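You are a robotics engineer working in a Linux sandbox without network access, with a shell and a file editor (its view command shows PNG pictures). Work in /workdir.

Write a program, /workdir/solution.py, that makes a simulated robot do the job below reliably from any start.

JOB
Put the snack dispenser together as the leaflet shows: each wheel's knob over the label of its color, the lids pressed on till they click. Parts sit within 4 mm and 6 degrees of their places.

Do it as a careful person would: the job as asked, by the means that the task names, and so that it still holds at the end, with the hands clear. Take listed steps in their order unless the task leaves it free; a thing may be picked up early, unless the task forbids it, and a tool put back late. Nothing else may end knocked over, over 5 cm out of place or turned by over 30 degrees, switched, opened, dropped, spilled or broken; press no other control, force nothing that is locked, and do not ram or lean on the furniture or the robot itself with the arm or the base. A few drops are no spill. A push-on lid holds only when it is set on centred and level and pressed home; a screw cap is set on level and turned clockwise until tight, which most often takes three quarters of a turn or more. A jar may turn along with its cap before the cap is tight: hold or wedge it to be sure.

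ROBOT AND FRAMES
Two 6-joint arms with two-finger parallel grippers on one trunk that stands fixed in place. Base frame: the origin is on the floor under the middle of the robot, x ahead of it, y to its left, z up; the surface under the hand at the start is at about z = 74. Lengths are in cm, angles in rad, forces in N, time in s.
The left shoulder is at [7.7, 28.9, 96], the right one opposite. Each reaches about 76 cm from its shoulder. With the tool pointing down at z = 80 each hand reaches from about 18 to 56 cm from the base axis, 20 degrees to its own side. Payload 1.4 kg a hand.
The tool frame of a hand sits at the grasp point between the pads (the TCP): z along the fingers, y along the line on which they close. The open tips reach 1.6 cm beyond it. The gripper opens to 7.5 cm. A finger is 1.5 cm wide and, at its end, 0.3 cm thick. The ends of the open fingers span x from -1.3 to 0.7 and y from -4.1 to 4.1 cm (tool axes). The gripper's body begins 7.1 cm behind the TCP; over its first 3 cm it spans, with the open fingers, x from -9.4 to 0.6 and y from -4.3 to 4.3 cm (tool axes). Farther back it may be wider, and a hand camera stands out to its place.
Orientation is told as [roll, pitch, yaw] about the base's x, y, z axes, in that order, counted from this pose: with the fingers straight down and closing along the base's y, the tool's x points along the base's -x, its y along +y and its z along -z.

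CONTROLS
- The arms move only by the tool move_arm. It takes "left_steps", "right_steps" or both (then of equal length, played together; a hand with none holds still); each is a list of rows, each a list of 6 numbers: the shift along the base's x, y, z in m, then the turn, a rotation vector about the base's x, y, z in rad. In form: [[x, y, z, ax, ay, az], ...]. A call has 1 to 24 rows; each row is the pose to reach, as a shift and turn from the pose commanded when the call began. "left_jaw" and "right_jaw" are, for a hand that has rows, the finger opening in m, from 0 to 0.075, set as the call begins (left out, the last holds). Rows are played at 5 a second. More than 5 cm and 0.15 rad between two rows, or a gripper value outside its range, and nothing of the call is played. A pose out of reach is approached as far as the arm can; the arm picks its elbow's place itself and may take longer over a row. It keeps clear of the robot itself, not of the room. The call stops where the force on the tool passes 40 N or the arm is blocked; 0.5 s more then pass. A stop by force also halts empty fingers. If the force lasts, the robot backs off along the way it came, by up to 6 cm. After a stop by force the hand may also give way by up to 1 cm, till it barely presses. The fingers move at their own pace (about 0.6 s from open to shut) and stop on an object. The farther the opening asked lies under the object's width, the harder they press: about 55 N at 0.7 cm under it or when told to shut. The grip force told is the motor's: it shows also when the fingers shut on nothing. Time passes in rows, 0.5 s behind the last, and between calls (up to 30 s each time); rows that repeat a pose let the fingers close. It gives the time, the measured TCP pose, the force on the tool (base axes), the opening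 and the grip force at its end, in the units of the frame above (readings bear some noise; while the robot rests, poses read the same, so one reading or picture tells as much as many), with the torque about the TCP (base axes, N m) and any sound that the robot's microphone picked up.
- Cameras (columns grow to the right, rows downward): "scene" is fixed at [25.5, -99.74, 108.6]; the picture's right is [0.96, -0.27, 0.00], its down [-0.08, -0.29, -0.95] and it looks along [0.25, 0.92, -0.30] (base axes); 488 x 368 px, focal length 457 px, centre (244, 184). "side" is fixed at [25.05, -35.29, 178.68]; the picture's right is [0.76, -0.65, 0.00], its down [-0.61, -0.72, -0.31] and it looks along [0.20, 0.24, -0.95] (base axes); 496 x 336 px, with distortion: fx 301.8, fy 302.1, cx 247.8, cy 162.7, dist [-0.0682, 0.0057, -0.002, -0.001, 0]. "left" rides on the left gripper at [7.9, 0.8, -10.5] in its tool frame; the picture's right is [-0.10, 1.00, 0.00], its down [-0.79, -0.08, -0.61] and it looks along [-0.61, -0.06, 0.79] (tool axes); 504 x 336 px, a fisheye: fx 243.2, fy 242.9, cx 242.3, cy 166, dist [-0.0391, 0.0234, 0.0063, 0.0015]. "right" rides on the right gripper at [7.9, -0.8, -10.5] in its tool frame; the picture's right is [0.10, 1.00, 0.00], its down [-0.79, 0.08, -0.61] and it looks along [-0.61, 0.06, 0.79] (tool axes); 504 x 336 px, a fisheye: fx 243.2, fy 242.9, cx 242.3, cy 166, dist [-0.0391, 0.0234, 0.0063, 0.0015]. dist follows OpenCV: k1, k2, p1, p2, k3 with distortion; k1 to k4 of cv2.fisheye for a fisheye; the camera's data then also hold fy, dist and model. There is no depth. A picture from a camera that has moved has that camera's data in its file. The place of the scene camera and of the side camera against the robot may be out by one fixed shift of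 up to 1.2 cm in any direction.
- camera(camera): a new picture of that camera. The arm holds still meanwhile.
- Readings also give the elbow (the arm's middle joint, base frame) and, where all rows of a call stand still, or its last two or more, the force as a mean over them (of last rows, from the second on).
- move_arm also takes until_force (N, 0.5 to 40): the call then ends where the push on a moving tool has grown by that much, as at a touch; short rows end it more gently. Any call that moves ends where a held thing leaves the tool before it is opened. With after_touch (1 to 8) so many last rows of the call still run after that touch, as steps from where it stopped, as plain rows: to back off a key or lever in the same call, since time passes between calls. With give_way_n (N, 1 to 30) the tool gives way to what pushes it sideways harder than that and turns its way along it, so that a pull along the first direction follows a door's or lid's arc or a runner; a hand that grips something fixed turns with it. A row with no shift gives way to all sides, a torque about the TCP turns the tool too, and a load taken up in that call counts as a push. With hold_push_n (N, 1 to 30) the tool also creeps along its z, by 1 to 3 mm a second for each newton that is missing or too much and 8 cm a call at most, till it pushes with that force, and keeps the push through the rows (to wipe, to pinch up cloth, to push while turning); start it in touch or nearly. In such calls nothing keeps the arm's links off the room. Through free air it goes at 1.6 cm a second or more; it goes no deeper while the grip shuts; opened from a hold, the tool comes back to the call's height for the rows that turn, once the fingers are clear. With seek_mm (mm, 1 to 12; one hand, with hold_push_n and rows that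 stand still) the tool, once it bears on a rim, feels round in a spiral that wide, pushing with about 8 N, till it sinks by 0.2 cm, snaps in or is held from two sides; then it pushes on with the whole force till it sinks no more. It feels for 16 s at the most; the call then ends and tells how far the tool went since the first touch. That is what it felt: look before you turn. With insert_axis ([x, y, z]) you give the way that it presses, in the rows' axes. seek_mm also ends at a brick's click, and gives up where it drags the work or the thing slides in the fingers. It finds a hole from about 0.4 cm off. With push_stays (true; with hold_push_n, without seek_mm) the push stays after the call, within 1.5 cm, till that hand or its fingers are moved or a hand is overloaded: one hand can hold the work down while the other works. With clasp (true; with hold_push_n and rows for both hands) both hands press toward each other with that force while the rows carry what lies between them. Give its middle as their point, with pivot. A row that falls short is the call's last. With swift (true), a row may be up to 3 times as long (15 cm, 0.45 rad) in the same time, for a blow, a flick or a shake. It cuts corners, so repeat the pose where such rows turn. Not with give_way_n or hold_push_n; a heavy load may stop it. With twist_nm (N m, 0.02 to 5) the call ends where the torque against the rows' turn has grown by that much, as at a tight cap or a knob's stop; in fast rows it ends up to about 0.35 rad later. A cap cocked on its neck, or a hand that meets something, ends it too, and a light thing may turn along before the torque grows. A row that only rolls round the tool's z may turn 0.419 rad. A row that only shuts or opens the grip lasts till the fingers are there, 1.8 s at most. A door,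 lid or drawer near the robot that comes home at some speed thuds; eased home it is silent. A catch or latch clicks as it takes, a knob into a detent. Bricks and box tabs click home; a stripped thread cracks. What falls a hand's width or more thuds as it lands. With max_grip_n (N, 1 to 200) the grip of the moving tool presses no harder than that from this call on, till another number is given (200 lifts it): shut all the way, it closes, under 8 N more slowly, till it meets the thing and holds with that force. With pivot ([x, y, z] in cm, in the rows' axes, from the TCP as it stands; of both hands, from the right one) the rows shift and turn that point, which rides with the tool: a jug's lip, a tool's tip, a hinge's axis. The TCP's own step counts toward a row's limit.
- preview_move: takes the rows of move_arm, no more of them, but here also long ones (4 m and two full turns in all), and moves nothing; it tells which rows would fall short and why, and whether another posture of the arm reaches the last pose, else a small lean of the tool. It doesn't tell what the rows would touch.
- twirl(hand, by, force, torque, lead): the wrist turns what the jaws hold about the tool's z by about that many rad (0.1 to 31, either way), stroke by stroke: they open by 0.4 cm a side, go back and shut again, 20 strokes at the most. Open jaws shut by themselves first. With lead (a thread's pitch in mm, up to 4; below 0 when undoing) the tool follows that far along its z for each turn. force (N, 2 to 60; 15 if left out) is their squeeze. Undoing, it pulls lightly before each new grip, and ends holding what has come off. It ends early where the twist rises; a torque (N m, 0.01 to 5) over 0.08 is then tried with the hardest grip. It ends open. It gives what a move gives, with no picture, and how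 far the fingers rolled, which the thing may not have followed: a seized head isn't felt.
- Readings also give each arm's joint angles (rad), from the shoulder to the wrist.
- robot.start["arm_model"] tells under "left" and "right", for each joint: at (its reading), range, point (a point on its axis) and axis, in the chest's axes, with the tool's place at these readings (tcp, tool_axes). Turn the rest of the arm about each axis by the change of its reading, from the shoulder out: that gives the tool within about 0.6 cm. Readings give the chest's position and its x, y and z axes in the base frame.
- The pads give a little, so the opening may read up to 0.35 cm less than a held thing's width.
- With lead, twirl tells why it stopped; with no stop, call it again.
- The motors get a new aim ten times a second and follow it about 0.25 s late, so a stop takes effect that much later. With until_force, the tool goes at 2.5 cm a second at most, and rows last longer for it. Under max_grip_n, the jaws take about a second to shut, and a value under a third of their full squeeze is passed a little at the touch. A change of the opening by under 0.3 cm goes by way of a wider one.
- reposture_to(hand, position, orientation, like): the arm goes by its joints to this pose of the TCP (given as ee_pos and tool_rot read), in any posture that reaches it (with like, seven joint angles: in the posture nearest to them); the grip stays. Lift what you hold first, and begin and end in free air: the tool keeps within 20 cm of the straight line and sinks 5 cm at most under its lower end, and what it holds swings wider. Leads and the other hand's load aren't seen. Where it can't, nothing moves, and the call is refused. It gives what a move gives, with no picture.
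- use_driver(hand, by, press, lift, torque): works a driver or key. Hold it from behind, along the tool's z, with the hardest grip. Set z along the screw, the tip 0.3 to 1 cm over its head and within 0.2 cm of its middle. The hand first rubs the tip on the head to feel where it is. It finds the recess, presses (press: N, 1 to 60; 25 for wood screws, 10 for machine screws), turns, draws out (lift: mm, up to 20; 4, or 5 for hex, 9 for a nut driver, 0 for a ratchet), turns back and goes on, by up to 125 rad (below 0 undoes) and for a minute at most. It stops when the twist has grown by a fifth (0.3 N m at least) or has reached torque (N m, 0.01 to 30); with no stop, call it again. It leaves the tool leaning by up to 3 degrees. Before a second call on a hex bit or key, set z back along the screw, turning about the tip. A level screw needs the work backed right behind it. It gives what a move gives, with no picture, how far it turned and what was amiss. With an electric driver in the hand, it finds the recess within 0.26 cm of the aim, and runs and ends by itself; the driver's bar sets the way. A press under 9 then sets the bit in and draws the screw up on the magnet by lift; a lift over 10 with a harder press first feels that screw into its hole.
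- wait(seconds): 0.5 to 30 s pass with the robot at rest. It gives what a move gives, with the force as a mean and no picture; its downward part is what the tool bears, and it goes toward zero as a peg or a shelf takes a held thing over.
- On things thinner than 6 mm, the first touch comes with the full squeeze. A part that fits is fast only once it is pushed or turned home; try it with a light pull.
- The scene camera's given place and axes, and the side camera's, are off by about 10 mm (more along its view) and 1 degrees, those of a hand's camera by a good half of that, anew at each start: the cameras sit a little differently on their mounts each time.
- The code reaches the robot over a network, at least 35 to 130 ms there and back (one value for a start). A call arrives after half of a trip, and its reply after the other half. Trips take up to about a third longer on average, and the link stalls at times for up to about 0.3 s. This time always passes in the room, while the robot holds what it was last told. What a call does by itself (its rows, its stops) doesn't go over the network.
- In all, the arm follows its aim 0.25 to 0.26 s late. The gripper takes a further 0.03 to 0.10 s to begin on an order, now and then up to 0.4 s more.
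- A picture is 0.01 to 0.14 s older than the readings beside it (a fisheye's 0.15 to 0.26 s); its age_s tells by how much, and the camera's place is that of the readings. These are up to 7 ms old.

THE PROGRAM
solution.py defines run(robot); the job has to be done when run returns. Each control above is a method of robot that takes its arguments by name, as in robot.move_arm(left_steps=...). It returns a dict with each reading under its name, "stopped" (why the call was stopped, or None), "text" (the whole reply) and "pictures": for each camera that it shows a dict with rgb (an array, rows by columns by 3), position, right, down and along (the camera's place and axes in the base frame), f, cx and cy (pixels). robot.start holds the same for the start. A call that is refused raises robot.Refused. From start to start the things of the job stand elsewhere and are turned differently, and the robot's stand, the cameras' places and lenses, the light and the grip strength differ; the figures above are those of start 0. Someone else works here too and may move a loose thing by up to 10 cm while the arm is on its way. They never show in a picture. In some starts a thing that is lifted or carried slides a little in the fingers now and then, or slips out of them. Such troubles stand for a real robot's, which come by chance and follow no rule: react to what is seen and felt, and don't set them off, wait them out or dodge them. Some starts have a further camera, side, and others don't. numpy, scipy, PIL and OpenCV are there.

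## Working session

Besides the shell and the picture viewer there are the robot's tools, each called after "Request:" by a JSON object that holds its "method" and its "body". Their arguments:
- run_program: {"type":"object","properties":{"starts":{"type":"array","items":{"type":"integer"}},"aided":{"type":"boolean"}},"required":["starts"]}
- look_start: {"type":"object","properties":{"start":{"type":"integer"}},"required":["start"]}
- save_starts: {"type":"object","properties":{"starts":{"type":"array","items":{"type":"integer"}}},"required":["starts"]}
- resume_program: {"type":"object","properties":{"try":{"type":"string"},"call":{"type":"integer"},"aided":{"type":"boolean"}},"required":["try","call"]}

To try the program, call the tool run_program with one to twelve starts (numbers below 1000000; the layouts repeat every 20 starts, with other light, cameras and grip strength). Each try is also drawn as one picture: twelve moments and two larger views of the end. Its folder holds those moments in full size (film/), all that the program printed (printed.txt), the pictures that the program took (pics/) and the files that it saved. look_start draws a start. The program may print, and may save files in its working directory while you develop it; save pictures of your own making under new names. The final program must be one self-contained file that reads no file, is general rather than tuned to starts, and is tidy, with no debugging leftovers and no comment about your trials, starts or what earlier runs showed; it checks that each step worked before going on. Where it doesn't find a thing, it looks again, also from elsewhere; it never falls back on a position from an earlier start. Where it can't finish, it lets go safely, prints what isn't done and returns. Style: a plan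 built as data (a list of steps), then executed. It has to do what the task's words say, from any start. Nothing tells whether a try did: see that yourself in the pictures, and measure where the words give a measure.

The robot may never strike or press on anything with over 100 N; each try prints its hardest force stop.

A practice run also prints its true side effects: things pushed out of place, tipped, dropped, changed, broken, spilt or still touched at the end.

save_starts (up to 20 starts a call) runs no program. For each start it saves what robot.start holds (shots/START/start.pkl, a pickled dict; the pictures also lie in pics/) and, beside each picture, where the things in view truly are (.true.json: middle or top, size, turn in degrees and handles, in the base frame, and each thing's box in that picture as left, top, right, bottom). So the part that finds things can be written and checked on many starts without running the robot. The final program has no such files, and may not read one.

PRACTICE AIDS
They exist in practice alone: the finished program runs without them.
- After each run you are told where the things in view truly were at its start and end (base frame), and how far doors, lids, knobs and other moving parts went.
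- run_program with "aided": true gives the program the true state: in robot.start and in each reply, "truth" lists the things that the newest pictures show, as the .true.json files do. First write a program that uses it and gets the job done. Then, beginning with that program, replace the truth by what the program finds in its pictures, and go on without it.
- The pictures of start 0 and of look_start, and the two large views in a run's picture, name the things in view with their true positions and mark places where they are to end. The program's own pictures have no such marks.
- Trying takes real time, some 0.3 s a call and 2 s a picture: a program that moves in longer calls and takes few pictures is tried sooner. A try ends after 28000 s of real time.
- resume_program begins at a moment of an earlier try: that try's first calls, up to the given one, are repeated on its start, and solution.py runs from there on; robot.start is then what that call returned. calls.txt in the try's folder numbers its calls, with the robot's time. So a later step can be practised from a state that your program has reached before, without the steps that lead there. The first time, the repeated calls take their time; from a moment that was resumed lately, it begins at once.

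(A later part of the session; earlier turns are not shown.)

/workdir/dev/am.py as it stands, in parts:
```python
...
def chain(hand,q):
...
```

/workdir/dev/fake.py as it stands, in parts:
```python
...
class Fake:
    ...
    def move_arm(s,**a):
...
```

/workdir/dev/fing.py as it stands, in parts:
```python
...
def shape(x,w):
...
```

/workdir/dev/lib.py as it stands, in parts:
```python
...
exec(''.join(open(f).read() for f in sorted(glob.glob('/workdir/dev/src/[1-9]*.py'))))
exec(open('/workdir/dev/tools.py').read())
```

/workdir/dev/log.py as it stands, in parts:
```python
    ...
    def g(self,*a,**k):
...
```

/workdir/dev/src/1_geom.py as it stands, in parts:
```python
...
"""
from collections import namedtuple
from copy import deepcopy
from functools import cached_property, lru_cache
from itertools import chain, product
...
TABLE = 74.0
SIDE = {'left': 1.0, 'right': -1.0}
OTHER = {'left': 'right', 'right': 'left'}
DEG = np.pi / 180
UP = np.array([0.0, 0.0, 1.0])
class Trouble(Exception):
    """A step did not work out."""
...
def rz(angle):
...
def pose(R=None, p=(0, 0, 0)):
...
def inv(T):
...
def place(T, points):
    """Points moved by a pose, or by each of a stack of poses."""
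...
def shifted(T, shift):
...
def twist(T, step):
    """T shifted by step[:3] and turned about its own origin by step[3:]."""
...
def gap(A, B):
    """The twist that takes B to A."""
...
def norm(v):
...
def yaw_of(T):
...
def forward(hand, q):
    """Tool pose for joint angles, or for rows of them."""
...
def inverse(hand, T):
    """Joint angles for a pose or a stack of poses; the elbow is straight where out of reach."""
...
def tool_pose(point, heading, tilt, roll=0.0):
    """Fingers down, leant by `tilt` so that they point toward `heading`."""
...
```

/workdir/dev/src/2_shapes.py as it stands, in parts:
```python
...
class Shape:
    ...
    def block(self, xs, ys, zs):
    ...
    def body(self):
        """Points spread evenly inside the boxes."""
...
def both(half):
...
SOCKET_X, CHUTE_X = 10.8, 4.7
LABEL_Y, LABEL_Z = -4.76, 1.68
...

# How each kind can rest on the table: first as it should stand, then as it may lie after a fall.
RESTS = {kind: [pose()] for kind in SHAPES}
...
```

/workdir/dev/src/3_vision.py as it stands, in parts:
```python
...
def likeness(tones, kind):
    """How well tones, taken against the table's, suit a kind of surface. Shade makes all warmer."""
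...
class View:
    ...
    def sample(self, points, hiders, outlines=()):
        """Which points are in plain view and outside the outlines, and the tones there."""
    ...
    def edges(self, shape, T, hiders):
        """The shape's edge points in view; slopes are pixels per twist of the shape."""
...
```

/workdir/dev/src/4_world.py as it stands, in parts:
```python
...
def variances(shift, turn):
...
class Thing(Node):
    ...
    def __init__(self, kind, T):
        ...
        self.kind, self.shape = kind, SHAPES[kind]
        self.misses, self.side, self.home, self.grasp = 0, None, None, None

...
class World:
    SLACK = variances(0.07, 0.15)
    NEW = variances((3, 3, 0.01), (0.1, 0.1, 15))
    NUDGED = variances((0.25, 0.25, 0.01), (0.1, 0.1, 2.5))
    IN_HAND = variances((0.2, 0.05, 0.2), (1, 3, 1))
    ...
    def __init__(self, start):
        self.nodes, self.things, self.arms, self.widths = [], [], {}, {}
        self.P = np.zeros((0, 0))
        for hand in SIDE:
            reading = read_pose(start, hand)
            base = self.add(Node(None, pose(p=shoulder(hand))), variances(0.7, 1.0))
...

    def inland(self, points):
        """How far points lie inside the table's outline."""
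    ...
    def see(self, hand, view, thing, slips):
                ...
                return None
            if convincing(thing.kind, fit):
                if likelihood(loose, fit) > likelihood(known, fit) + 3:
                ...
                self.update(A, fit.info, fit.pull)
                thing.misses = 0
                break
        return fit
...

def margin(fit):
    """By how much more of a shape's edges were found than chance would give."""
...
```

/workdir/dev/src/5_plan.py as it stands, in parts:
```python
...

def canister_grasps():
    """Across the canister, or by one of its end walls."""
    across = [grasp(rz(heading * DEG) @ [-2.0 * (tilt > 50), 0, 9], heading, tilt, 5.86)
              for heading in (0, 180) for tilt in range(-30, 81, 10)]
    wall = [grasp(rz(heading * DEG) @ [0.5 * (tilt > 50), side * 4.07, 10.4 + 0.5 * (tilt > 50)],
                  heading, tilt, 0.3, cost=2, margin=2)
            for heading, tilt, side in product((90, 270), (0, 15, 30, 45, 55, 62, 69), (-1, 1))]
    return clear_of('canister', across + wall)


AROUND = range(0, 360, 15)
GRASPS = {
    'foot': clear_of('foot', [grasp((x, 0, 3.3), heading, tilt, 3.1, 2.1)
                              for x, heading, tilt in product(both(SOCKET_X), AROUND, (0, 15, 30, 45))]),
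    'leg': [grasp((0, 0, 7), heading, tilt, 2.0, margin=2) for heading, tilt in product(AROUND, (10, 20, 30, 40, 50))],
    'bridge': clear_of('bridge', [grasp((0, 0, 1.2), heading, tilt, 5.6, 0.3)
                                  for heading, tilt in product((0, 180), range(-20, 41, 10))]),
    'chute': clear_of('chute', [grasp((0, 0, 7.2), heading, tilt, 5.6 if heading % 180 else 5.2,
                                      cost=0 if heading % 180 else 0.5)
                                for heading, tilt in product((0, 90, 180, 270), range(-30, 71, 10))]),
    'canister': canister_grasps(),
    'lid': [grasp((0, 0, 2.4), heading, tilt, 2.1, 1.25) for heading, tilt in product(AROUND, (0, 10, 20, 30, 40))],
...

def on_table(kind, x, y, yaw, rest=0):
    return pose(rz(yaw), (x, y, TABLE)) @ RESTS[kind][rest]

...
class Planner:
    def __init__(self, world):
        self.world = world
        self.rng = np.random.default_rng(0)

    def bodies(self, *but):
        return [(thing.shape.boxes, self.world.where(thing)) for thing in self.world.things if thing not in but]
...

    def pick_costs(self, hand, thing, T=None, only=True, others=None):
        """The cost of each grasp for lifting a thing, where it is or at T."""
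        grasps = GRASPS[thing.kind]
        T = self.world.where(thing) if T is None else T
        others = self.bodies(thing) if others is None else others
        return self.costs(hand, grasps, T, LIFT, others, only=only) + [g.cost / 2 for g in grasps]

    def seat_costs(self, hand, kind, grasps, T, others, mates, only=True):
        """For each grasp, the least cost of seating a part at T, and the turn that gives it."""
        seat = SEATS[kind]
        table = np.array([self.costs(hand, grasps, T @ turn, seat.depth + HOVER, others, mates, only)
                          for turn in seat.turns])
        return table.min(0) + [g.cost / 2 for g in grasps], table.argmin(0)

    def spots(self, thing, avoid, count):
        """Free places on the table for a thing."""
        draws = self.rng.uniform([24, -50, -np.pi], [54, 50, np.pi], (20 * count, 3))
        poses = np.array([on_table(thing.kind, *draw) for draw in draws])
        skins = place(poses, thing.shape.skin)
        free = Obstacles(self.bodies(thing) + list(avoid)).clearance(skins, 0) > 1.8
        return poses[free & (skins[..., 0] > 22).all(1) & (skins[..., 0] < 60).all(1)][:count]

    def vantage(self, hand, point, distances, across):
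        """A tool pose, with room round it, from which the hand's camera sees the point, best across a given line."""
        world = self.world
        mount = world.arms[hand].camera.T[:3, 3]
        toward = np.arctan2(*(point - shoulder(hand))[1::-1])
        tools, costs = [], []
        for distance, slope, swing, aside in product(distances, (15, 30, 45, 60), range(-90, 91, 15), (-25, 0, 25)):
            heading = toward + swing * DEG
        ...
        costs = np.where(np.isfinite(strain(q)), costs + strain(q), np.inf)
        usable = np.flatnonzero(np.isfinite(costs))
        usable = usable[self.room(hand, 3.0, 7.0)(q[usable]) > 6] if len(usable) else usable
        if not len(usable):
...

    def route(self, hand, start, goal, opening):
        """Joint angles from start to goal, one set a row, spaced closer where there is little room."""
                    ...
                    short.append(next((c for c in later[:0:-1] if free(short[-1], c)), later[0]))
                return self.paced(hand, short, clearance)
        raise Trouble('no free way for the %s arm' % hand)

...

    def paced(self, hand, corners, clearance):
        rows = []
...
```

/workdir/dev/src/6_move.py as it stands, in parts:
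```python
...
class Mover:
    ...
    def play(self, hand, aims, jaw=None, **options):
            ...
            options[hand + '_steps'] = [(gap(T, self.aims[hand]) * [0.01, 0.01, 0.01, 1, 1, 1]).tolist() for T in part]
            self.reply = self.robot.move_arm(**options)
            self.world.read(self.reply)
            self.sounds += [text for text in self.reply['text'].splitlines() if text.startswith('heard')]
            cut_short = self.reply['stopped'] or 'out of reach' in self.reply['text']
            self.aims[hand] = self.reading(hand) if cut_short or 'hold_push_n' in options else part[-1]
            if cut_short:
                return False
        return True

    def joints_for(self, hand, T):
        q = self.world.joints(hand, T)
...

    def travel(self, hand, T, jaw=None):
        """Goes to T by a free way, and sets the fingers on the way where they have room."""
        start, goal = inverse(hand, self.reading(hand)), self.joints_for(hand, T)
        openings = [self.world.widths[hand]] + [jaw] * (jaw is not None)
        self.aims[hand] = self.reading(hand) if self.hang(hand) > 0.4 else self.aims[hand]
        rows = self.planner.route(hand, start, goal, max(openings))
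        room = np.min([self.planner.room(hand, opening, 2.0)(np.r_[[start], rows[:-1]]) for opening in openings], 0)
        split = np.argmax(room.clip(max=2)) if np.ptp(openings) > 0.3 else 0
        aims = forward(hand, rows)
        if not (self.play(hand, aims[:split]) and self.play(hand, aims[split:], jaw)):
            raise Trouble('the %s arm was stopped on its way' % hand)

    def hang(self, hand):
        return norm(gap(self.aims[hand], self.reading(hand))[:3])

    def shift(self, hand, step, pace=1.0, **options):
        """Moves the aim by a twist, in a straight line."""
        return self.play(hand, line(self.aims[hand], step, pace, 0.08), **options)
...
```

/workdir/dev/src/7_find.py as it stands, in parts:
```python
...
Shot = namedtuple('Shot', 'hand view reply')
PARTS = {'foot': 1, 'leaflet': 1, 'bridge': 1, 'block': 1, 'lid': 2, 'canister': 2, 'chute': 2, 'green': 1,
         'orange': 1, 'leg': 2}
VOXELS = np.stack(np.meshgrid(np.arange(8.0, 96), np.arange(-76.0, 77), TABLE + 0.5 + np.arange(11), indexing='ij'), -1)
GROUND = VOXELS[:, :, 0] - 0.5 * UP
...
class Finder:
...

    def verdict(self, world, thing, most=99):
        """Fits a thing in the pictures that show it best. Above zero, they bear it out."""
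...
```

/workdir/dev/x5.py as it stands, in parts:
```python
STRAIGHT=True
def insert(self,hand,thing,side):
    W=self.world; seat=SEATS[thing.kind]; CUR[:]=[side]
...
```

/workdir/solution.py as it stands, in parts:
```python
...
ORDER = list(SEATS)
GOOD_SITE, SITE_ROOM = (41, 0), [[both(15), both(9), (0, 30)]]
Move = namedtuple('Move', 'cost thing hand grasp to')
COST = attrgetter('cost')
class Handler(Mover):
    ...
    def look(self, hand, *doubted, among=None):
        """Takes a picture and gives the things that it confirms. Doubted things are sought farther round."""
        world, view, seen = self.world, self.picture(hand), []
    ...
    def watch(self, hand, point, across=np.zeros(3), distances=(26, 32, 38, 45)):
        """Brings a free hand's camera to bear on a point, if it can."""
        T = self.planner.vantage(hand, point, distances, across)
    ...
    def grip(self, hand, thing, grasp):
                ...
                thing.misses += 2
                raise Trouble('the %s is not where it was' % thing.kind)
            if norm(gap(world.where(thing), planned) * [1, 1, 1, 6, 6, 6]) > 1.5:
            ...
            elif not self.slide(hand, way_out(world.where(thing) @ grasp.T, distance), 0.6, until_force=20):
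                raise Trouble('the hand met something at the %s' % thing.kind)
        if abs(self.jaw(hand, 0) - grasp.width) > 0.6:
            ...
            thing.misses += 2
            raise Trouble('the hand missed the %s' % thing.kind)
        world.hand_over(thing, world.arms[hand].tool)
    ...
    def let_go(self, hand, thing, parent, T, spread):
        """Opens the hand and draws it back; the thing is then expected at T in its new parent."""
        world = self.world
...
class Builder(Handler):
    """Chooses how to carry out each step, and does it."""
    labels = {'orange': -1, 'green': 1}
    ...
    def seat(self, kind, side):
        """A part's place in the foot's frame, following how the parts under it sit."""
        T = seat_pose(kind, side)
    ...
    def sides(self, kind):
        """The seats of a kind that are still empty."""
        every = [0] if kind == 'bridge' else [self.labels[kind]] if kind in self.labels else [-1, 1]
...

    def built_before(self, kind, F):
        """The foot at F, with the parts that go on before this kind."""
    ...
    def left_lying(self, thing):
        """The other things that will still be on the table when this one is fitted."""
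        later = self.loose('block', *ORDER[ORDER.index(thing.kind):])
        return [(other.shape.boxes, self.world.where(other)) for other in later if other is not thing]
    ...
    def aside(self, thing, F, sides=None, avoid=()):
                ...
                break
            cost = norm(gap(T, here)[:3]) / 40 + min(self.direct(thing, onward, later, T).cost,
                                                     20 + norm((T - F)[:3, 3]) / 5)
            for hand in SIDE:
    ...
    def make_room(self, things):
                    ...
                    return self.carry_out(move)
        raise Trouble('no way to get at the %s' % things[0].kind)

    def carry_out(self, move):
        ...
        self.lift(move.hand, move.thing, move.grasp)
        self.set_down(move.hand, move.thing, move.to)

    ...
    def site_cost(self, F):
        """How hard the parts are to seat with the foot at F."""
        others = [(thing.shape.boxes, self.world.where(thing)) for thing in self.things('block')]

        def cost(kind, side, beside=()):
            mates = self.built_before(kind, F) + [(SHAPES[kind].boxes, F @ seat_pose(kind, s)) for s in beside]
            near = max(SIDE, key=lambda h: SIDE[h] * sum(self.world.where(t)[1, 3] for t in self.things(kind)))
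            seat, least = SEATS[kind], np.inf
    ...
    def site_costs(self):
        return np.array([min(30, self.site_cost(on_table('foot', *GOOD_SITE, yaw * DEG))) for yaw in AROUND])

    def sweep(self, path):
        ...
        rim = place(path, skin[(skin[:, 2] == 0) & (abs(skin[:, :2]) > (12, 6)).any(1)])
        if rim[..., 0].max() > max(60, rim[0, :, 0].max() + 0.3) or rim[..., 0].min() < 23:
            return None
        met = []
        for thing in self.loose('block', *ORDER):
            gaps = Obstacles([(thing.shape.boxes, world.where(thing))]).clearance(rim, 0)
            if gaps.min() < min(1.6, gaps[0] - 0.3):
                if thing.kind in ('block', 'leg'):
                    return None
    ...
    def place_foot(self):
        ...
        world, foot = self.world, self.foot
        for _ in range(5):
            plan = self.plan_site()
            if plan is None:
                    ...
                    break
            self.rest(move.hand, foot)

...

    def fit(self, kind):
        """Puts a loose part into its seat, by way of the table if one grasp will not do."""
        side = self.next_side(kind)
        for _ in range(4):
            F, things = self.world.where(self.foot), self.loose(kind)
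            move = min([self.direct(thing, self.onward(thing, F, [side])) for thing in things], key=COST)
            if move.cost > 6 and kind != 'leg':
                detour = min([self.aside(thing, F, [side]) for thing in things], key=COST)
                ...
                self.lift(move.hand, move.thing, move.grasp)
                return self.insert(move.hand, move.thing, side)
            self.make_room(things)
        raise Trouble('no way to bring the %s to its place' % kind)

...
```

```bash
cd /workdir/dev && cp -r src /tmp/src_bak1 && python3 - <<'E'
def edit(p,*pairs):
    s=open(p).read()
    for a,b in pairs:
        if isinstance(a,tuple):
            i=s.index(a[0]); j=s.index(a[1],i) if a[1] else len(s); s=s[:i]+b+s[j:]
        else:
            assert a in s,(p,a); s=s.replace(a,b)
    open(p,'w').write(s)

edit('src/2_shapes.py',
("# How each kind can rest","PARTS = {'foot': 1, 'leaflet': 1, 'block': 1, 'leg': 2, 'bridge': 1, 'chute': 2, 'orange': 1, 'green': 1,\n         'canister': 2, 'lid': 2}\nFIXTURES = ('leaflet', 'block')\n\n# How each kind can rest"))

edit('src/4_world.py',
("self.misses, self.side, self.home, self.grasp = 0, None, None, None","self.side = self.home = self.grasp = None\n        self.gone = False"),
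("    NEW = variances((3, 3, 0.01), (0.1, 0.1, 15))\n",""),
("        self.P = np.zeros((0, 0))\n","        self.P = np.zeros((0, 0))\n        self.table, self.greys, self.lost = None, {}, []\n"),
("    def inland(self, points):",'''    def forget(self, thing):
        """Drops a thing, and what is fitted to it, from the model. The place is noted for the search."""
        self.lost.append(np.r_[self.where(thing)[:2, 3], TABLE])
        self.things = [other for other in self.things if thing not in (other, other.parent)]

    def all(self, kind):
        return [thing for thing in self.things if thing.kind == kind]

    def missing(self):
        return [kind for kind, count in PARTS.items() if len(self.all(kind)) < count and kind not in FIXTURES]

    def inland(self, points):'''),
("            if convincing(thing.kind, fit):","            if margin(thing, fit) > 0:"),
("                thing.misses = 0\n",""),
(("def margin(fit)",None),'''def margin(thing, fit):
    """By how much more of a thing's edges were found than chance would give. Long straight edges match easily."""
    return fit.support - (0.47 if thing.kind in ('foot', 'bridge', 'block') else 0.36) - 0.9 / np.sqrt(fit.count)
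'''))

edit('src/5_plan.py',
(("def canister_grasps():","AROUND = "),'''def canister_grasps():
    """Across the canister, or by one of its end walls."""
    across = [grasp(rz(heading * DEG) @ [-2.0 * np.sign(tilt) * (abs(tilt) > 50), 0, 9], heading, tilt, 5.86)
              for heading in (0, 180) for tilt in range(-70, 81, 10)]
    wall = [grasp(rz(heading * DEG) @ [0.5 * (tilt > 50), side * 4.07, 10.4 + 0.5 * (tilt > 50)],
                  heading, tilt, 0.3, cost=2, margin=2)
            for heading, tilt, side in product((90, 270), (0, 15, 30, 45, 55, 62, 69), (-1, 1))]
    fallen = [grasp(rz(heading * DEG) @ [1.2, side * 4.07, 11.1], heading, tilt, 0.3, cost=2, margin=2)
              for heading, tilt, side in product((90, 270), (-25, -35, -45, -55), (-1, 1))]
    return clear_of('canister', across + wall + fallen)


def leg_grasps():
    """Near the top of a standing leg, or with the fingertips at the middle of a fallen one."""
    standing = [grasp((0, 0, 7), heading, tilt, 2.0, margin=2) for heading, tilt in product(AROUND, (10, 20, 30, 40, 50))]
    fallen = [grasp((-0.7 - 0.3 * (abs(tilt) < 50), 0, 6), heading, tilt, 2.0, cost=1, margin=2)
              for heading, tilt in ((0, 60), (0, 68), (0, 76), (180, -30), (180, -40), (180, -50), (180, -60))]
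    return standing + fallen


'''),
("""    'leg': [grasp((0, 0, 7), heading, tilt, 2.0, margin=2) for heading, tilt in product(AROUND, (10, 20, 30, 40, 50))],
""","    'leg': leg_grasps(),\n"),
("range(-30, 71, 10))]),\n    'canister'","range(-60, 81, 10))]),\n    'canister'"),
("        self.rng = np.random.default_rng(0)\n","        self.rng = np.random.default_rng(0)\n        self.failures = Counter()\n"),
(("    def pick_costs(","    def seat_costs("),'''    def pick_costs(self, hand, thing, T=None, only=True, others=None):
        """The cost of each grasp for lifting a thing, where it is or at T."""
        grasps = GRASPS[thing.kind]
        T = self.world.where(thing) if T is None else T
        if others is None:
            built = [other for other in self.world.things if other.side is not None]
            others, mates = self.bodies(thing, *built), [(part.shape.boxes, self.world.where(part)) for part in built]
        else:
            mates = []
        return (self.costs(hand, grasps, T, LIFT, others, mates, only)
                + [g.cost / 2 + self.failures[hand, id(g)] for g in grasps])

'''),
(("    def spots(","    def vantage("),'''    def spots(self, thing, avoid, count):
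        """Free places on the table for a thing, upright or as it lies now."""
        up = self.world.where(thing)[2, :3]
        rests = RESTS[thing.kind]
        rests = [rests[0], max(rests, key=lambda rest: abs(rest[2, :3] @ up))]
        draws = self.rng.uniform([24, -50, -np.pi], [56, 50, np.pi], (20 * count, 3))
        poses = np.array([on_table(rests[k % 3 // 2], *draw) for k, draw in enumerate(draws)])
        skins = place(poses, thing.shape.skin)
        free = (self.world.inland(skins).min(1) > 2.5) & (skins[..., 0] < 62).all(1)
        free[free] = Obstacles(self.bodies(thing) + list(avoid)).clearance(skins[free], 0) > 1.8
        return poses[free][:count]

'''),
('''def on_table(kind, x, y, yaw, rest=0):
    return pose(rz(yaw), (x, y, TABLE)) @ RESTS[kind][rest]''','''def on_table(rest, x, y, yaw):
    return pose(rz(yaw), (x, y, TABLE)) @ rest'''),
("        usable = np.flatnonzero(np.isfinite(costs))\n","        usable = np.flatnonzero(np.isfinite(costs) & (self.risk(hand, tools) == 0))\n"),
("    def route(self",'''    def risk(self, hand, tools):
        """Grows as a load is carried high or near the table's edge, and as a hand goes low while parts are missing."""
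        world, held = self.world, self.world.held(hand)
        risk = np.maximum(TABLE + 18 - tools[:, 2, 3], 0) * bool(world.missing())
        if held:
            middle = place(tools @ held.T, held.shape.body.mean(0, keepdims=True))[:, 0]
            risk += (middle[:, 2] - TABLE) / 10 + np.maximum(10 - world.inland(middle), 0) / 2
        return risk

    def route(self'''),
("                return self.paced(hand, short, clearance)\n","                return self.paced(hand, self.eased(hand, short, free), clearance)\n"),
("    def paced(self",'''    def eased(self, hand, corners, free):
        """Bends a free path toward less risk."""
        def cost(*path):
            q = np.vstack([np.linspace(a, b, 8) for a, b in zip(path, path[1:])])
            risk = self.risk(hand, self.world.tool_at(hand, q))
            return norm(np.diff(q, axis=0) * JOINT_REACH) @ (1 + (risk[1:] + risk[:-1]) / 2)

        if not (self.world.held(hand) or self.world.missing()):
            return corners
        path = corners[:1] + [q for a, b in zip(corners, corners[1:]) for q in np.linspace(a, b, 4)[1:]]
        for k in self.rng.integers(1, len(path) - 1, 40 * len(path)):
            before, here, after = path[k - 1:k + 2]
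            q = here + ((before + after) / 2 - here) * self.rng.choice([0, 0.3, 0.7])
            q = inverse(hand, shifted(forward(hand, q), self.rng.normal(0, 2, 3)))
            if (np.isfinite(strain(q)) and cost(before, q, after) < cost(before, here, after) - 0.3
                    and free(before, q) and free(q, after)):
                path[k] = q
        return path

    def paced(self'''))
edit('src/1_geom.py',("from collections import namedtuple","from collections import Counter, namedtuple"))

edit('src/6_move.py',
("            self.reply = self.robot.move_arm(**options)\n",'''            try:
                self.reply = self.robot.move_arm(**options)
            except self.robot.Refused as refusal:
                raise Trouble('a move was refused: %s' % refusal)
'''),
("""            if cut_short:
                return False
""","""            if cut_short:
                if 'left the tool' in self.reply['text']:
                    self.lose(hand)
                return False
"""),
(" if cut_short or 'hold_push_n' in options else part[-1]"," if cut_short else part[-1]"),
("    def joints_for(",'''    def lose(self, hand):
        thing = self.world.held(hand)
        if thing:
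            self.world.forget(thing)
            raise Trouble('the %s is no longer in the hand' % NAMES[thing.kind])

    def joints_for('''),
(("    def travel(","    def hang("),'''    def travel(self, hand, T, jaw=None):
        """Goes to T by a free way, and sets the fingers on the way where they have room."""
        for _ in range(3):
            start, goal = inverse(hand, self.reading(hand)), self.joints_for(hand, T)
            openings = [self.world.widths[hand]] + [jaw] * (jaw is not None)
            self.aims[hand] = self.reading(hand) if self.hang(hand) > 0.4 else self.aims[hand]
            rows = self.planner.route(hand, start, goal, max(openings))
            room = np.min([self.planner.room(hand, opening, 2.0)(np.r_[[start], rows[:-1]]) for opening in openings], 0)
            split = np.argmax(room.clip(max=2)) if np.ptp(openings) > 0.3 else 0
            aims = forward(hand, rows)
            if self.play(hand, aims[:split]) and self.play(hand, aims[split:], jaw):
                return
            if 'force' in str(self.reply['stopped']):
                break
        raise Trouble('the %s arm was stopped on its way' % hand)

'''))
edit('src/2_shapes.py',("FIXTURES = ('leaflet', 'block')\n","FIXTURES = ('leaflet', 'block')\nNAMES = {kind: kind + ' wheel' * (kind in ('orange', 'green')) for kind in PARTS}\n"))

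edit('src/7_find.py',
(("PARTS = {","VOXELS ="),""),
(("    def verdict(",None),'''    def verdict(self, world, thing, most=None):
        """Fits a thing in the pictures that show it best. Above zero they bear it out; at zero they do not show it."""
        clarity = [shot.view.edges(thing.shape, world.where(thing), world.hiders(thing)).weights.sum()
                   for shot in self.replay(world, self.shots)]
        slip, margins = 0.3 * world.SEATED if thing.parent else 0.1 * world.NUDGED, []
        for shot in self.replay(world, [self.shots[k] for k in np.argsort(clarity)[::-1][:most]]):
            fit = world.see(shot.hand, shot.view, thing, [slip])
            margins += [margin(thing, fit)] if fit else []
            if len(margins) == 2 and max(margins) < -0.03:
                break
        return sum(margins[:4]) / (1 + len(margins[:4]))

    def check(self):
        """Forgets the things that the pictures speak against."""
        for thing in [thing for kind in PARTS for thing in self.world.all(kind) if kind != 'leaflet']:
            if thing in self.world.things and self.verdict(self.world, thing) < (-0.1 if thing.parent else -0.01):
                self.world.forget(thing)
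            thing.gone = False

    def find(self, kind, likely, rests, least):
        """Adds a thing of this kind to the world, if there is one at a likely pose or at rest on the table."""
        known, best = Obstacles(Planner(self.world).bodies()), None
        for poses in chain([likely], self.guesses(kind, rests)):
            for T in poses:
                world = deepcopy(self.world)
                spread = self.STANDING if T[2, 2] > 0.99 and T[2, 3] < TABLE + 2 else self.FALLEN
                thing = world.put(kind, T, spread)
                score = self.verdict(world, thing, 4)
                apart = known.clearance(place(thing.T, thing.shape.body)[:, None], 0).mean()
                if score > least and (apart > 1 or poses is likely and not self.taken(thing)):
                    least, best = score, (thing.T if kind == 'leaflet' else T, spread)
            if best and least > (0.06 if poses is likely else 0.12):
                break
        if best is None:
            return None
        thing = self.world.put(kind, *best)
        if kind != 'leaflet':
            self.verdict(self.world, thing)
        return thing

    def taken(self, thing):
        return any(norm(gap(self.world.where(other), thing.T)[:3]) < 1.5 for other in self.world.all(thing.kind))

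    def labels(self, foot):
        """On which side of the foot each wheel's colour is shown."""
        patch = np.array(list(product(np.linspace(-3.4, 3.4, 12), LABEL_Y + np.linspace(-0.9, 0.9, 4), [LABEL_Z + 0.05])))

        def share(colour, side):
            points = place(foot.T, patch + [side * CHUTE_X, 0, 0])
            tones = [shot.view.sample(points, self.world.hiders())[1] - self.world.greys[shot.hand]
                     for shot in self.replay(self.world, self.shots)]
            return likeness(np.vstack(tones + [np.zeros((1, 3))]), colour).mean()
        for side in (-1, 1):
            if min(share('orange', side) - share('orange', -side), share('green', -side) - share('green', side)) > 0.05:
                return {'orange': side, 'green': -side}
        return {}

    def unexplained(self):
        """Spots of the table that show neither bare nor a known thing."""
        spots = GROUND[(self.world.inland(GROUND) > 2) & (GROUND[..., 0] < 80) & (self.evidence('table', GROUND) < 0.1)]
        return spots[Obstacles(Planner(self.world).bodies()).clearance(spots[:, None], 0) > 3]
'''))
E
cat > src/8_job.py <<'E'


# -------------------------------------------------------------------- skills

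ORDER = list(SEATS)
GOOD_SITE, SITE_ROOM = (41, 0), [[both(15), both(9), (0, 30)]]
Move = namedtuple('Move', 'cost thing hand grasp to')
COST = attrgetter('cost')

# Poses of the left hand (point, heading, tilt, roll) from which its camera sees the table; the right one mirrors them.
OVERVIEW = [((37, 14, 102), -0.5, 17, 0), ((47, 16, 100), -0.35, 20, -0.5), ((47, 36, 100), 0.1, 20, 0.5),
            ((33, 42, 101), -1.1, 0, 0), ((30, 30, 102), 0.05, 0, 0)]
PARKED = ((27, 48, 100), 0.6, 10, 0)


def mirrored(hand, point, heading, tilt, roll):
    k = SIDE[hand]
    return tool_pose(np.multiply(point, (1, k, 1)), k * heading, tilt * DEG, k * roll)


class Scout(Mover):
    """Knows which parts are where, and which of them are fitted."""

    def __init__(self, robot):
        super().__init__(robot)
        self.labels, self.clicked = {}, set()

    @property
    def foot(self):
        return self.world.all('foot')[0]

    def fitted(self, kind=None):
        return [thing for thing in self.world.things if thing.side is not None and kind in (None, thing.kind)]

    def loose(self, *kinds):
        return [thing for thing in self.world.things if thing.side is None and thing.kind in kinds]

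    def sides(self, kind):
        """The seats of a kind that are still empty."""
        every = [0] if kind == 'bridge' else [-1, 1] if PARTS[kind] == 2 else [self.labels[kind]]
        return [side for side in every if side not in [part.side for part in self.fitted(kind)]]

    def supports(self, kind, side):
        into = SEATS[kind].into
        return self.world.all('foot') if into == 'foot' else [part for part in self.fitted(into) if part.side * side >= 0]

    def home(self, thing, side):
        """The seat's pose in the foot's frame, if the thing sits in it."""
        T = inv(self.world.where(self.foot)) @ self.world.where(thing)
        home = min([seat_pose(thing.kind, side) @ turn for turn in SEATS[thing.kind].turns],
                   key=lambda seat: norm(gap(T, seat)[3:]))
        error = gap(T, home)
        spins = thing.kind == 'leg' or thing.kind in self.labels
        sits = norm(error[:2]) < 0.8 and error[2] < 0.45 and (spins or norm(error[3:]) < 6 * DEG)
        return home if sits and (thing.kind != 'lid' or side in self.clicked) else None

    def look(self, hand, *doubted, among=None):
        """Takes a picture and gives the things that it confirms. Doubted things are sought farther round."""
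        world, view, seen = self.world, self.picture(hand), []
        world.see_fingers(hand, view)
        for thing in sorted(among or world.things, key=lambda t: (t.grasp is not None, -len(t.shape.boxes[0]) * 0)):
            if thing.kind == 'leaflet':
                continue
            slip = world.IN_HAND if thing.grasp else world.SEATED if thing.parent else world.NUDGED
            fit = world.see(hand, view, thing, [0.3 * slip] + [10 * slip] * (thing in doubted or bool(thing.grasp)))
            if fit and margin(thing, fit) > 0:
                seen.append(thing)
                thing.gone = False
            elif fit and not thing.parent:
                tones = view.sample(place(thing.T, thing.shape.body), world.hiders(thing))[1]
                thing.gone |= len(tones) > 40 and likeness(tones - world.greys[hand], 'table').mean() > 0.7
        return seen

    def park(self, hand):
        T = mirrored(hand, *PARKED)
        if norm(gap(T, self.world.tool(hand))[:3]) > 4:
            self.travel(hand, T, None if self.world.held(hand) else 3.0)

    def sight(self, hand, point):
        return point - self.world.where(self.world.arms[hand].camera)[:3, 3]

    def watch(self, hand, point, across=np.zeros(3)):
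        """Brings a free hand's camera to bear on a point, if it can."""
        T = self.planner.vantage(hand, point, across)
        if T is not None:
            self.travel(hand, T, 3.0)
        return T is not None

    def shots(self, overview, points):
        """Pictures by both hands: from the overview poses that have room, and of each point from two sides."""
        world, shots = self.world, []

        def shoot(hand):
            view = self.picture(hand)
            world.see_fingers(hand, view)
            shots.append(Shot(hand, view, self.reply))

        for hand in sorted(SIDE, key=lambda h: -SIDE[h] * world.tool(h)[1, 3]):
            self.park(hand)
        for hand in SIDE:
            shoot(hand)
            for stand in overview:
                poses = np.array([shifted(mirrored(hand, *stand), step) for step in ([0, 0, 0], [-3, 0, 6], [-6, 0, 12])])
                q = world.joints(hand, poses)
                for T in poses[np.isfinite(strain(q)) & (self.planner.room(hand, 3.0, 5.0)(q) > 4)][:1]:
                    self.travel(hand, T, 3.0)
                    shoot(hand)
            for point, second in product(points, (0, 1)):
                if SIDE[hand] * point[1] > -25 and self.watch(hand, point, second * self.sight(hand, point)):
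                    shoot(hand)
            self.park(hand)
        return shots

    def likely(self, kind):
        """Poses at which a missing thing is sought first: its seats and, for a leg, the packing block."""
        poses = [block.T @ pose(p=(x, 0, 0.4)) for block in self.world.all('block') for x in both(3.5) if kind == 'leg']
        if kind in SEATS and self.labels and self.world.all('foot'):
            poses += [self.foot.T @ seat_pose(kind, side) for side in self.sides(kind) if self.supports(kind, side)]
        return poses

    def survey(self):
        """Checks the known things and finds the missing ones, if need be from further places."""
        world, shots, first = self.world, [], self.world.table is None
        overview, points = OVERVIEW, world.lost[:2]
        for _ in range(4):
            fresh = self.shots(overview, points)
            shots += fresh
            finder = Finder(world, shots)
            if first:
                finder.learn_table()
            Finder(world, fresh).check()
            for least, kind in product((0.09, 0.04), PARTS):
                while len(world.all(kind)) < PARTS[kind] and self.find(finder, kind, least):
                    pass
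            if first:
                finder.learn_table()
            spots = finder.unexplained()
            world.read(self.reply)
            world.lost.clear()
            if not world.missing():
                return
            overview, points = [], self.planner.rng.permutation(np.r_[spots, [(*GOOD_SITE, TABLE)]])[:3]
        raise Trouble('not found: ' + ', '.join(NAMES[kind] for kind in world.missing()))

    def find(self, finder, kind, least):
        thing = finder.find(kind, self.likely(kind), RESTS[kind][:None if self.handled else 1], least)
        if thing and kind == 'foot':
            self.labels = finder.labels(thing)
            if not self.labels:
                self.world.forget(thing)
                return False
        for side in self.sides(kind) if thing and kind in SEATS and self.world.all('foot') else []:
            if self.supports(kind, side) and self.home(thing, side) is not None:
                thing.side, thing.home = side, self.home(thing, side)
                self.world.hand_over(thing, self.foot)
        return thing is not None


class Handler(Scout):
    """Picks things up and lets go of them."""
    handled = False

    def grip(self, hand, thing, grasp):
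        world = self.world
        if any(other.gone for other in world.things):
            raise Trouble('a thing is not where it was')
        self.park(OTHER[hand])
        self.travel(hand, way_out(world.where(thing) @ grasp.T, BACK_OFF), grasp.opening)
        outside, self.handled = world.tool(hand), True
        try:
            self.close_in(hand, thing, grasp)
        except Trouble:
            self.planner.failures[hand, id(grasp)] += 2
            self.jaw(hand, grasp.opening)
            self.slide(hand, outside, 0.7)
            world.forget(thing)
            raise
        world.hand_over(thing, world.arms[hand].tool)
        world.loosen(thing, variances((0.12, 0.2, 0.12), 2.5))
        thing.grasp = grasp

    def close_in(self, hand, thing, grasp):
        """Nears a thing in stages, with a look before each, and shuts the fingers on it."""
        world, planned, name = self.world, self.world.where(thing), NAMES[thing.kind]
        for distance in (2.2, 0, None):
            seen = thing in self.look(hand, thing) or distance is None and not thing.gone
            if not seen or norm(gap(world.where(thing), planned) * [1, 1, 1, 6, 6, 6]) > 1.5:
                raise Trouble('the %s is not where it was' % name)
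            if distance is None:
                self.settle(hand, world.where(thing) @ grasp.T)
            elif not self.slide(hand, way_out(world.where(thing) @ grasp.T, distance), 0.6, until_force=20):
                raise Trouble('the hand met something at the %s' % name)
        if abs(self.jaw(hand, 0) - grasp.width) > 0.6:
            raise Trouble('the hand missed the %s' % name)

    def lift(self, hand, thing, grasp):
        self.grip(hand, thing, grasp)
        self.slide(hand, shifted(self.world.tool(hand), LIFT * UP), 0.6)
        self.check_hold(hand, self.look(hand))

    def check_hold(self, hand, seen):
        """The fingers' opening tells whether they hold a thing; for a thin wall the pictures have to."""
        thing = self.world.held(hand)
        if self.world.widths[hand] < max(thing.grasp.width - 1.2, 0.08 * (thing not in seen)):
            self.lose(hand)

    def let_go(self, hand, parent, T, spread):
        """Opens the hand and draws it back; the thing is then expected at T in its new parent."""
        world, thing = self.world, self.world.held(hand)
        opening, thing.grasp = thing.grasp.opening, None
        world.reset(thing, parent, T, spread)
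        self.jaw(hand, opening)
        self.slide(hand, way_out(world.tool(hand), BACK_OFF), 0.7)

    def set_down(self, hand, T):
        world, thing = self.world, self.world.held(hand)
        self.travel(hand, shifted(T, LIFT * UP) @ inv(thing.T))
        self.check_hold(hand, self.look(hand))
        if self.slide(hand, shifted(T, 0.8 * UP) @ inv(thing.T), 0.5, until_force=25):
            self.settle(hand, shifted(T, 0.8 * UP) @ inv(thing.T), upright=0.3)
            self.slide(hand, shifted(T, -0.25 * UP) @ inv(thing.T), 0.25, until_force=15)
        self.rest(hand, T)

    def rest(self, hand, T):
        """Lets go of a thing that rests on the table much as at T."""
        thing = self.world.held(hand)
        self.let_go(hand, None, twist(T, gap(self.world.where(thing), T) * [1, 1, 0, 0, 0, 1]), 4 * self.world.NUDGED)
        if thing not in self.look(hand, thing):
            thing.gone = True

    def free_hands(self):
        """Puts what the hands hold back on the table."""
        for hand in SIDE:
            thing = self.world.held(hand)
            if thing and thing.kind == 'foot':
                self.rest(hand, on_table(pose(), 0, 0, yaw_of(self.world.where(thing))))
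            elif thing:
                self.check_hold(hand, [thing])
                self.put_back(hand, thing)

    def put_back(self, hand, thing):
        here, held = self.world.where(thing), [thing.grasp._replace(T=inv(thing.T))]
        if self.planner.room(hand, thing.grasp.width)(self.world.joints(hand, self.world.tool(hand))[None]) < 0.5:
            self.slide(hand, shifted(self.world.tool(hand), LIFT * UP), 0.5)
        self.park(OTHER[hand])
        spots, others = self.planner.spots(thing, [], 300), self.planner.bodies(thing)
        costs = [self.planner.costs(hand, held, T, LIFT, others)[0] + norm(gap(T, here)[:3]) / 15 + 3 * (T[2, 2] < 0.9)
                 for T in spots]
        if not np.isfinite(costs).any():
            raise Trouble('no room to put down the %s' % NAMES[thing.kind])
        self.set_down(hand, spots[np.argmin(costs)])


class Builder(Handler):
    """Chooses how to carry out each step, and does it."""

    def seat(self, kind, side):
        """A part's place in the foot's frame, following how the parts under it sit."""
        T = seat_pose(kind, side)
        below = [part for part in self.supports(kind, side) if part.parent]
        if not below:
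            return T
        mouths = np.array([[part.home[0, 3] or T[0, 3], 0, T[2, 3] + SEATS[kind].depth] for part in below])
        moves = [part.T @ inv(part.home) for part in below]
        shifts = np.array([place(move, [mouth])[0] - mouth for move, mouth in zip(moves, mouths)])
        yaw = yaw_of(moves[0]) if len(below) == 1 else np.diff(shifts[:, 1])[0] / np.diff(mouths[:, 0])[0]
        return twist(T, np.r_[np.clip(shifts.mean(0)[:2], -0.3, 0.3), 0, 0, 0, np.clip(yaw, -0.04, 0.04)])

E
python3 - <<'E'
old=open('/tmp/src_bak1/8_job.py').read()
a=old.index("    def built_before("); b=old.index("    def insert(")
mid=old[a:b]
def rep(a,b):
    global mid
    assert a in mid,a; mid=mid.replace(a,b)
rep("self.loose('block', *ORDER[ORDER.index(thing.kind):])","self.loose(*FIXTURES, *ORDER[ORDER.index(thing.kind):])")
rep("self.set_down(move.hand, move.thing, move.to)","self.set_down(move.hand, move.to)")
rep("for thing in self.things('block')]","for thing in self.loose(*FIXTURES)]")
rep("self.things(kind)","self.world.all(kind)")
rep("on_table('foot', *GOOD_SITE","on_table(pose(), *GOOD_SITE")
rep("""        if rim[..., 0].max() > max(60, rim[0, :, 0].max() + 0.3) or rim[..., 0].min() < 23:
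""","""        inland = world.inland(rim).min(1)
        if inland.min() < min(-1, inland[0] - 0.3) or inland[-1] < min(0, inland[0]):
""")
rep("self.loose('block', *ORDER):","self.loose(*FIXTURES, *ORDER):")
rep("if thing.kind in ('block', 'leg'):","if thing.kind in (*FIXTURES, 'leg'):")
rep("self.rest(move.hand, foot)","self.rest(move.hand, move.to[-1])")
rep("""            if move.cost > 6 and kind != 'leg':""","""            if move.cost > (30 if kind == 'leg' else 6):""")
rep("""            cost = norm(gap(T, here)[:3]) / 40 + min(self.direct(thing, onward, later, T).cost,
                                                     20 + norm((T - F)[:3, 3]) / 5)""","""            cost = norm(gap(T, here)[:3]) / 40 + min(self.direct(thing, onward, later, T).cost,
                                                     20 + norm((T - F)[:3, 3]) / 5 + 10 * (T[2, 2] < 0.9))""")
rep("        for _ in range(5):\n            plan = self.plan_site()","        for _ in range(0 if self.fitted() else 5):\n            plan = self.plan_site()")
rep("% things[0].kind)","% NAMES[things[0].kind])")
rep("its place' % kind)","its place' % NAMES[kind])")
rep("self.insert(move.hand, move.thing, side)","self.insert(move.hand, side)")
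tail='''    def insert(self, hand, side):
        """Carries the held part over its seat, leads it in under both cameras and lets go."""
        world, thing = self.world, self.world.held(hand)
        kind, seat, other = thing.kind, SEATS[thing.kind], OTHER[hand]
        turn = seat.turns[self.seat_costs(hand, thing, side, world.where(self.foot),
                                          [thing.grasp._replace(T=inv(thing.T))], thing.grasp)]

        def tool_for(stage):
            return world.where(self.foot) @ self.seat(kind, side) @ stage @ turn @ inv(thing.T)

        def height():
            return (inv(world.where(self.foot)) @ world.where(thing))[2, 3] - seat.z

        def effort(way):
            return strain(world.joints(hand, np.array([tool_for(stage) for stage in way]))).max()

        def observe():
            seen = sum([self.look(eye, self.foot) for eye in eyes], [])
            self.check_hold(hand, seen)
            if thing not in seen:
                raise Trouble('the %s has shifted in the hand' % NAMES[kind])
            if not set(seen) & set(self.supports(kind, side)):
                raise Trouble('the %s is not where it was' % seat.into)

        mouth = place(world.where(self.foot) @ seat_pose(kind, side), [seat.depth * UP])[0]
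        self.travel(hand, tool_for(pose(p=(seat.depth + HOVER) * UP)))
        eyes = [hand] + [other] * self.watch(other, mouth, self.sight(hand, mouth))
        observe()
        for attempt in range(4):
            way = min([way_in(kind, side, front) for front in (-1, 1)], key=effort)
            self.slide(hand, tool_for(way[0]), 0.5)
            if attempt:
                world.loosen(self.foot, 0.2 * world.NUDGED)
                eyes = [hand] + [other] * self.watch(other, mouth, self.sight(other, mouth))
            observe()
            self.settle(hand, tool_for(way[0]), thing.T[:3, 3], 0.3)
            self.sounds.clear()
            self.creep(hand, [tool_for(stage) for stage in way], thing.T[:3, 3])
            for _ in range(4 * (kind == 'lid')):
                if height() < 0.6 and not self.heard_click():
                    self.creep(hand, [tool_for(pose()), tool_for(pose(p=-0.3 * UP))], thing.T[:3, 3])
            world.loosen(thing, 0.3 * world.IN_HAND)
            self.look(hand, among=[thing])
            if self.heard_click() if kind == 'lid' else height() < 0.4:
                break
        else:
            raise Trouble('the %s does not go in' % NAMES[kind])
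        if kind == 'lid':
            self.clicked.add(side)
        thing.side, thing.home = side, seat_pose(kind, side) @ turn
        self.let_go(hand, self.foot, self.seat(kind, side) @ turn, world.SEATED)
        seen = sum([self.look(eye, thing) for eye in eyes], [])
        if kind != 'lid' and self.home(thing, side) is None:
            world.forget(thing)
        if thing not in seen or thing not in world.things:
            raise Trouble('the %s is not seen to sit in its place' % NAMES[kind])

    def heard_click(self):
        return any(word in sound for sound in self.sounds for word in ('snap', 'click'))

    def inspect(self):
        """Looks at the finished dispenser from several sides."""
        middle = self.world.where(self.foot)[:3, 3] + 16 * UP
        Finder(self.world, self.shots([], [middle])).check()
        self.world.read(self.reply)
        for thing in self.fitted():
            if thing.kind != 'lid' and self.home(thing, thing.side) is None:
                self.world.forget(thing)
        if self.world.missing():
            raise Trouble('not in place: ' + ', '.join(NAMES[kind] for kind in self.world.missing()))
'''
tail=tail.replace('''        turn = seat.turns[self.seat_costs(hand, thing, side, world.where(self.foot),
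                                          [thing.grasp._replace(T=inv(thing.T))], thing.grasp)]
''','''        turn = self.best_turn(hand, side)
''').replace('''    def insert(self, hand, side):''','''    def best_turn(self, hand, side):
        """Of the turns in which the held part may sit, the easiest for the grip as it is, or else as it was planned."""
        thing, F = self.world.held(hand), self.world.where(self.foot)
        for grasp in (thing.grasp._replace(T=inv(thing.T)), thing.grasp):
            cost, turn = self.seat_costs(hand, thing, side, F, [grasp])
            if np.isfinite(cost[0]):
                return SEATS[thing.kind].turns[turn[0]]
        raise Trouble('the %s cannot be fitted from this grip' % NAMES[thing.kind])

    def insert(self, hand, side):''')
open('/workdir/dev/src/8_job.py','a').write(mid+tail)
s=open('/workdir/dev/src/8_job.py').read()
s=s.replace("key=lambda t: (t.grasp is not None, -len(t.shape.boxes[0]) * 0)):","key=lambda t: (t.grasp is not None, BOLDEST.index(t.kind))):")
s=s.replace("GOOD_SITE, SITE_ROOM =","BOLDEST = ['foot', 'bridge', 'block', 'lid', 'canister', 'chute', 'green', 'orange', 'leg', 'leaflet']\nGOOD_SITE, SITE_ROOM =")
s=s.replace("        self.labels, self.clicked = {}, set()\n","        self.labels, self.clicked, self.handled = {}, set(), False\n").replace('''lets go of them."""
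    handled = False
''','''lets go of them."""
''')
open('/workdir/dev/src/8_job.py','w').write(s)
s=open('/workdir/dev/src/5_plan.py').read()
s=s.replace("def vantage(self, hand, point, distances, across):","def vantage(self, hand, point, across):").replace("in product(distances, (15, 30, 45, 60), range(-90, 91, 15), (-25, 0, 25)):","in product((26, 32, 38, 45), (15, 30, 45, 60), range(-90, 91, 15),\n                                                     (-25, 0, 25)):")
open('/workdir/dev/src/5_plan.py','w').write(s)
E
cat > src/9_main.py <<'E'


# ---------------------------------------------------------------------- plan

Step = namedtuple('Step', 'goal action arguments')
PLAN = [Step('bring the foot within reach', Builder.place_foot, ()),
        Step('fetch the parts from behind it', Builder.gather, ()),
        Step('stand the legs in the sockets', Builder.fit_all, ('leg',)),
        Step('set the bridge on the pegs', Builder.fit_all, ('bridge',)),
        Step('set the chutes into the bridge', Builder.fit_all, ('chute',)),
        Step('fit the orange wheel over its label', Builder.fit_all, ('orange',)),
        Step('fit the green wheel over its label', Builder.fit_all, ('green',)),
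        Step('set the canisters on the chutes', Builder.fit_all, ('canister',)),
        Step('press on the lids', Builder.fit_all, ('lid',)),
        Step('check the dispenser', Builder.inspect, ())]
TRIES_PER_STEP = 6


def execute(builder, plan):
    """Does the steps in order. After trouble it looks round afresh and goes through them again.

    Gives the steps that are left undone.
    """
    troubles = Counter()
    while True:
        done = 0
        try:
            builder.free_hands()
            builder.survey()
            for step in plan:
                step.action(builder, *step.arguments)
                done += 1
            return []
        except Trouble as trouble:
            print('Trouble:', trouble)
            troubles[done] += 1
            if troubles[done] == TRIES_PER_STEP:
                return plan[max(troubles):]


def run(robot):
    builder = Builder(robot)
    undone = execute(builder, PLAN)
    builder.withdraw()
    print('Not done: ' + '; '.join(step.goal for step in undone) if undone else 'The dispenser is assembled.')
E
python3 - <<'E'
p='/workdir/dev/src/8_job.py'; s=open(p).read()
s=s.replace('''    def fit(self, kind):''','''    def fit_all(self, kind):
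        while self.sides(kind):
            self.fit(kind)

    def fit(self, kind):''')
s=s.replace('''        side = self.next_side(kind)
''','''        side = self.next_side(kind)
        if any(part.side * side >= 0 and SEATS[part.kind].z > SEATS[kind].z for part in self.fitted()):
            raise Trouble('the place of the %s is built over' % NAMES[kind])
''')
s=s.replace('''    def put_back(self, hand, thing):''','''    def withdraw(self):
        """Leaves the hands empty and out of the way, as far as that can be done."""
        for action in [self.free_hands] * 2 + [partial(self.park, hand) for hand in SIDE]:
            try:
                action()
            except Trouble as trouble:
                print('Trouble:', trouble)

    def put_back(self, hand, thing):''')
open(p,'w').write(s)
p='/workdir/dev/src/1_geom.py'; s=open(p).read()
s=s.replace("cached_property, lru_cache","cached_property, lru_cache, partial")
open(p,'w').write(s)
p='/workdir/dev/tools.py'; s=open(p).read()
s=s.replace("NAMES","TNAMES"); open(p,'w').write(s)
E
sed -i 's/\bNAMES/TNAMES/g' log.py res.py; echo ok
```

```text
ok
```

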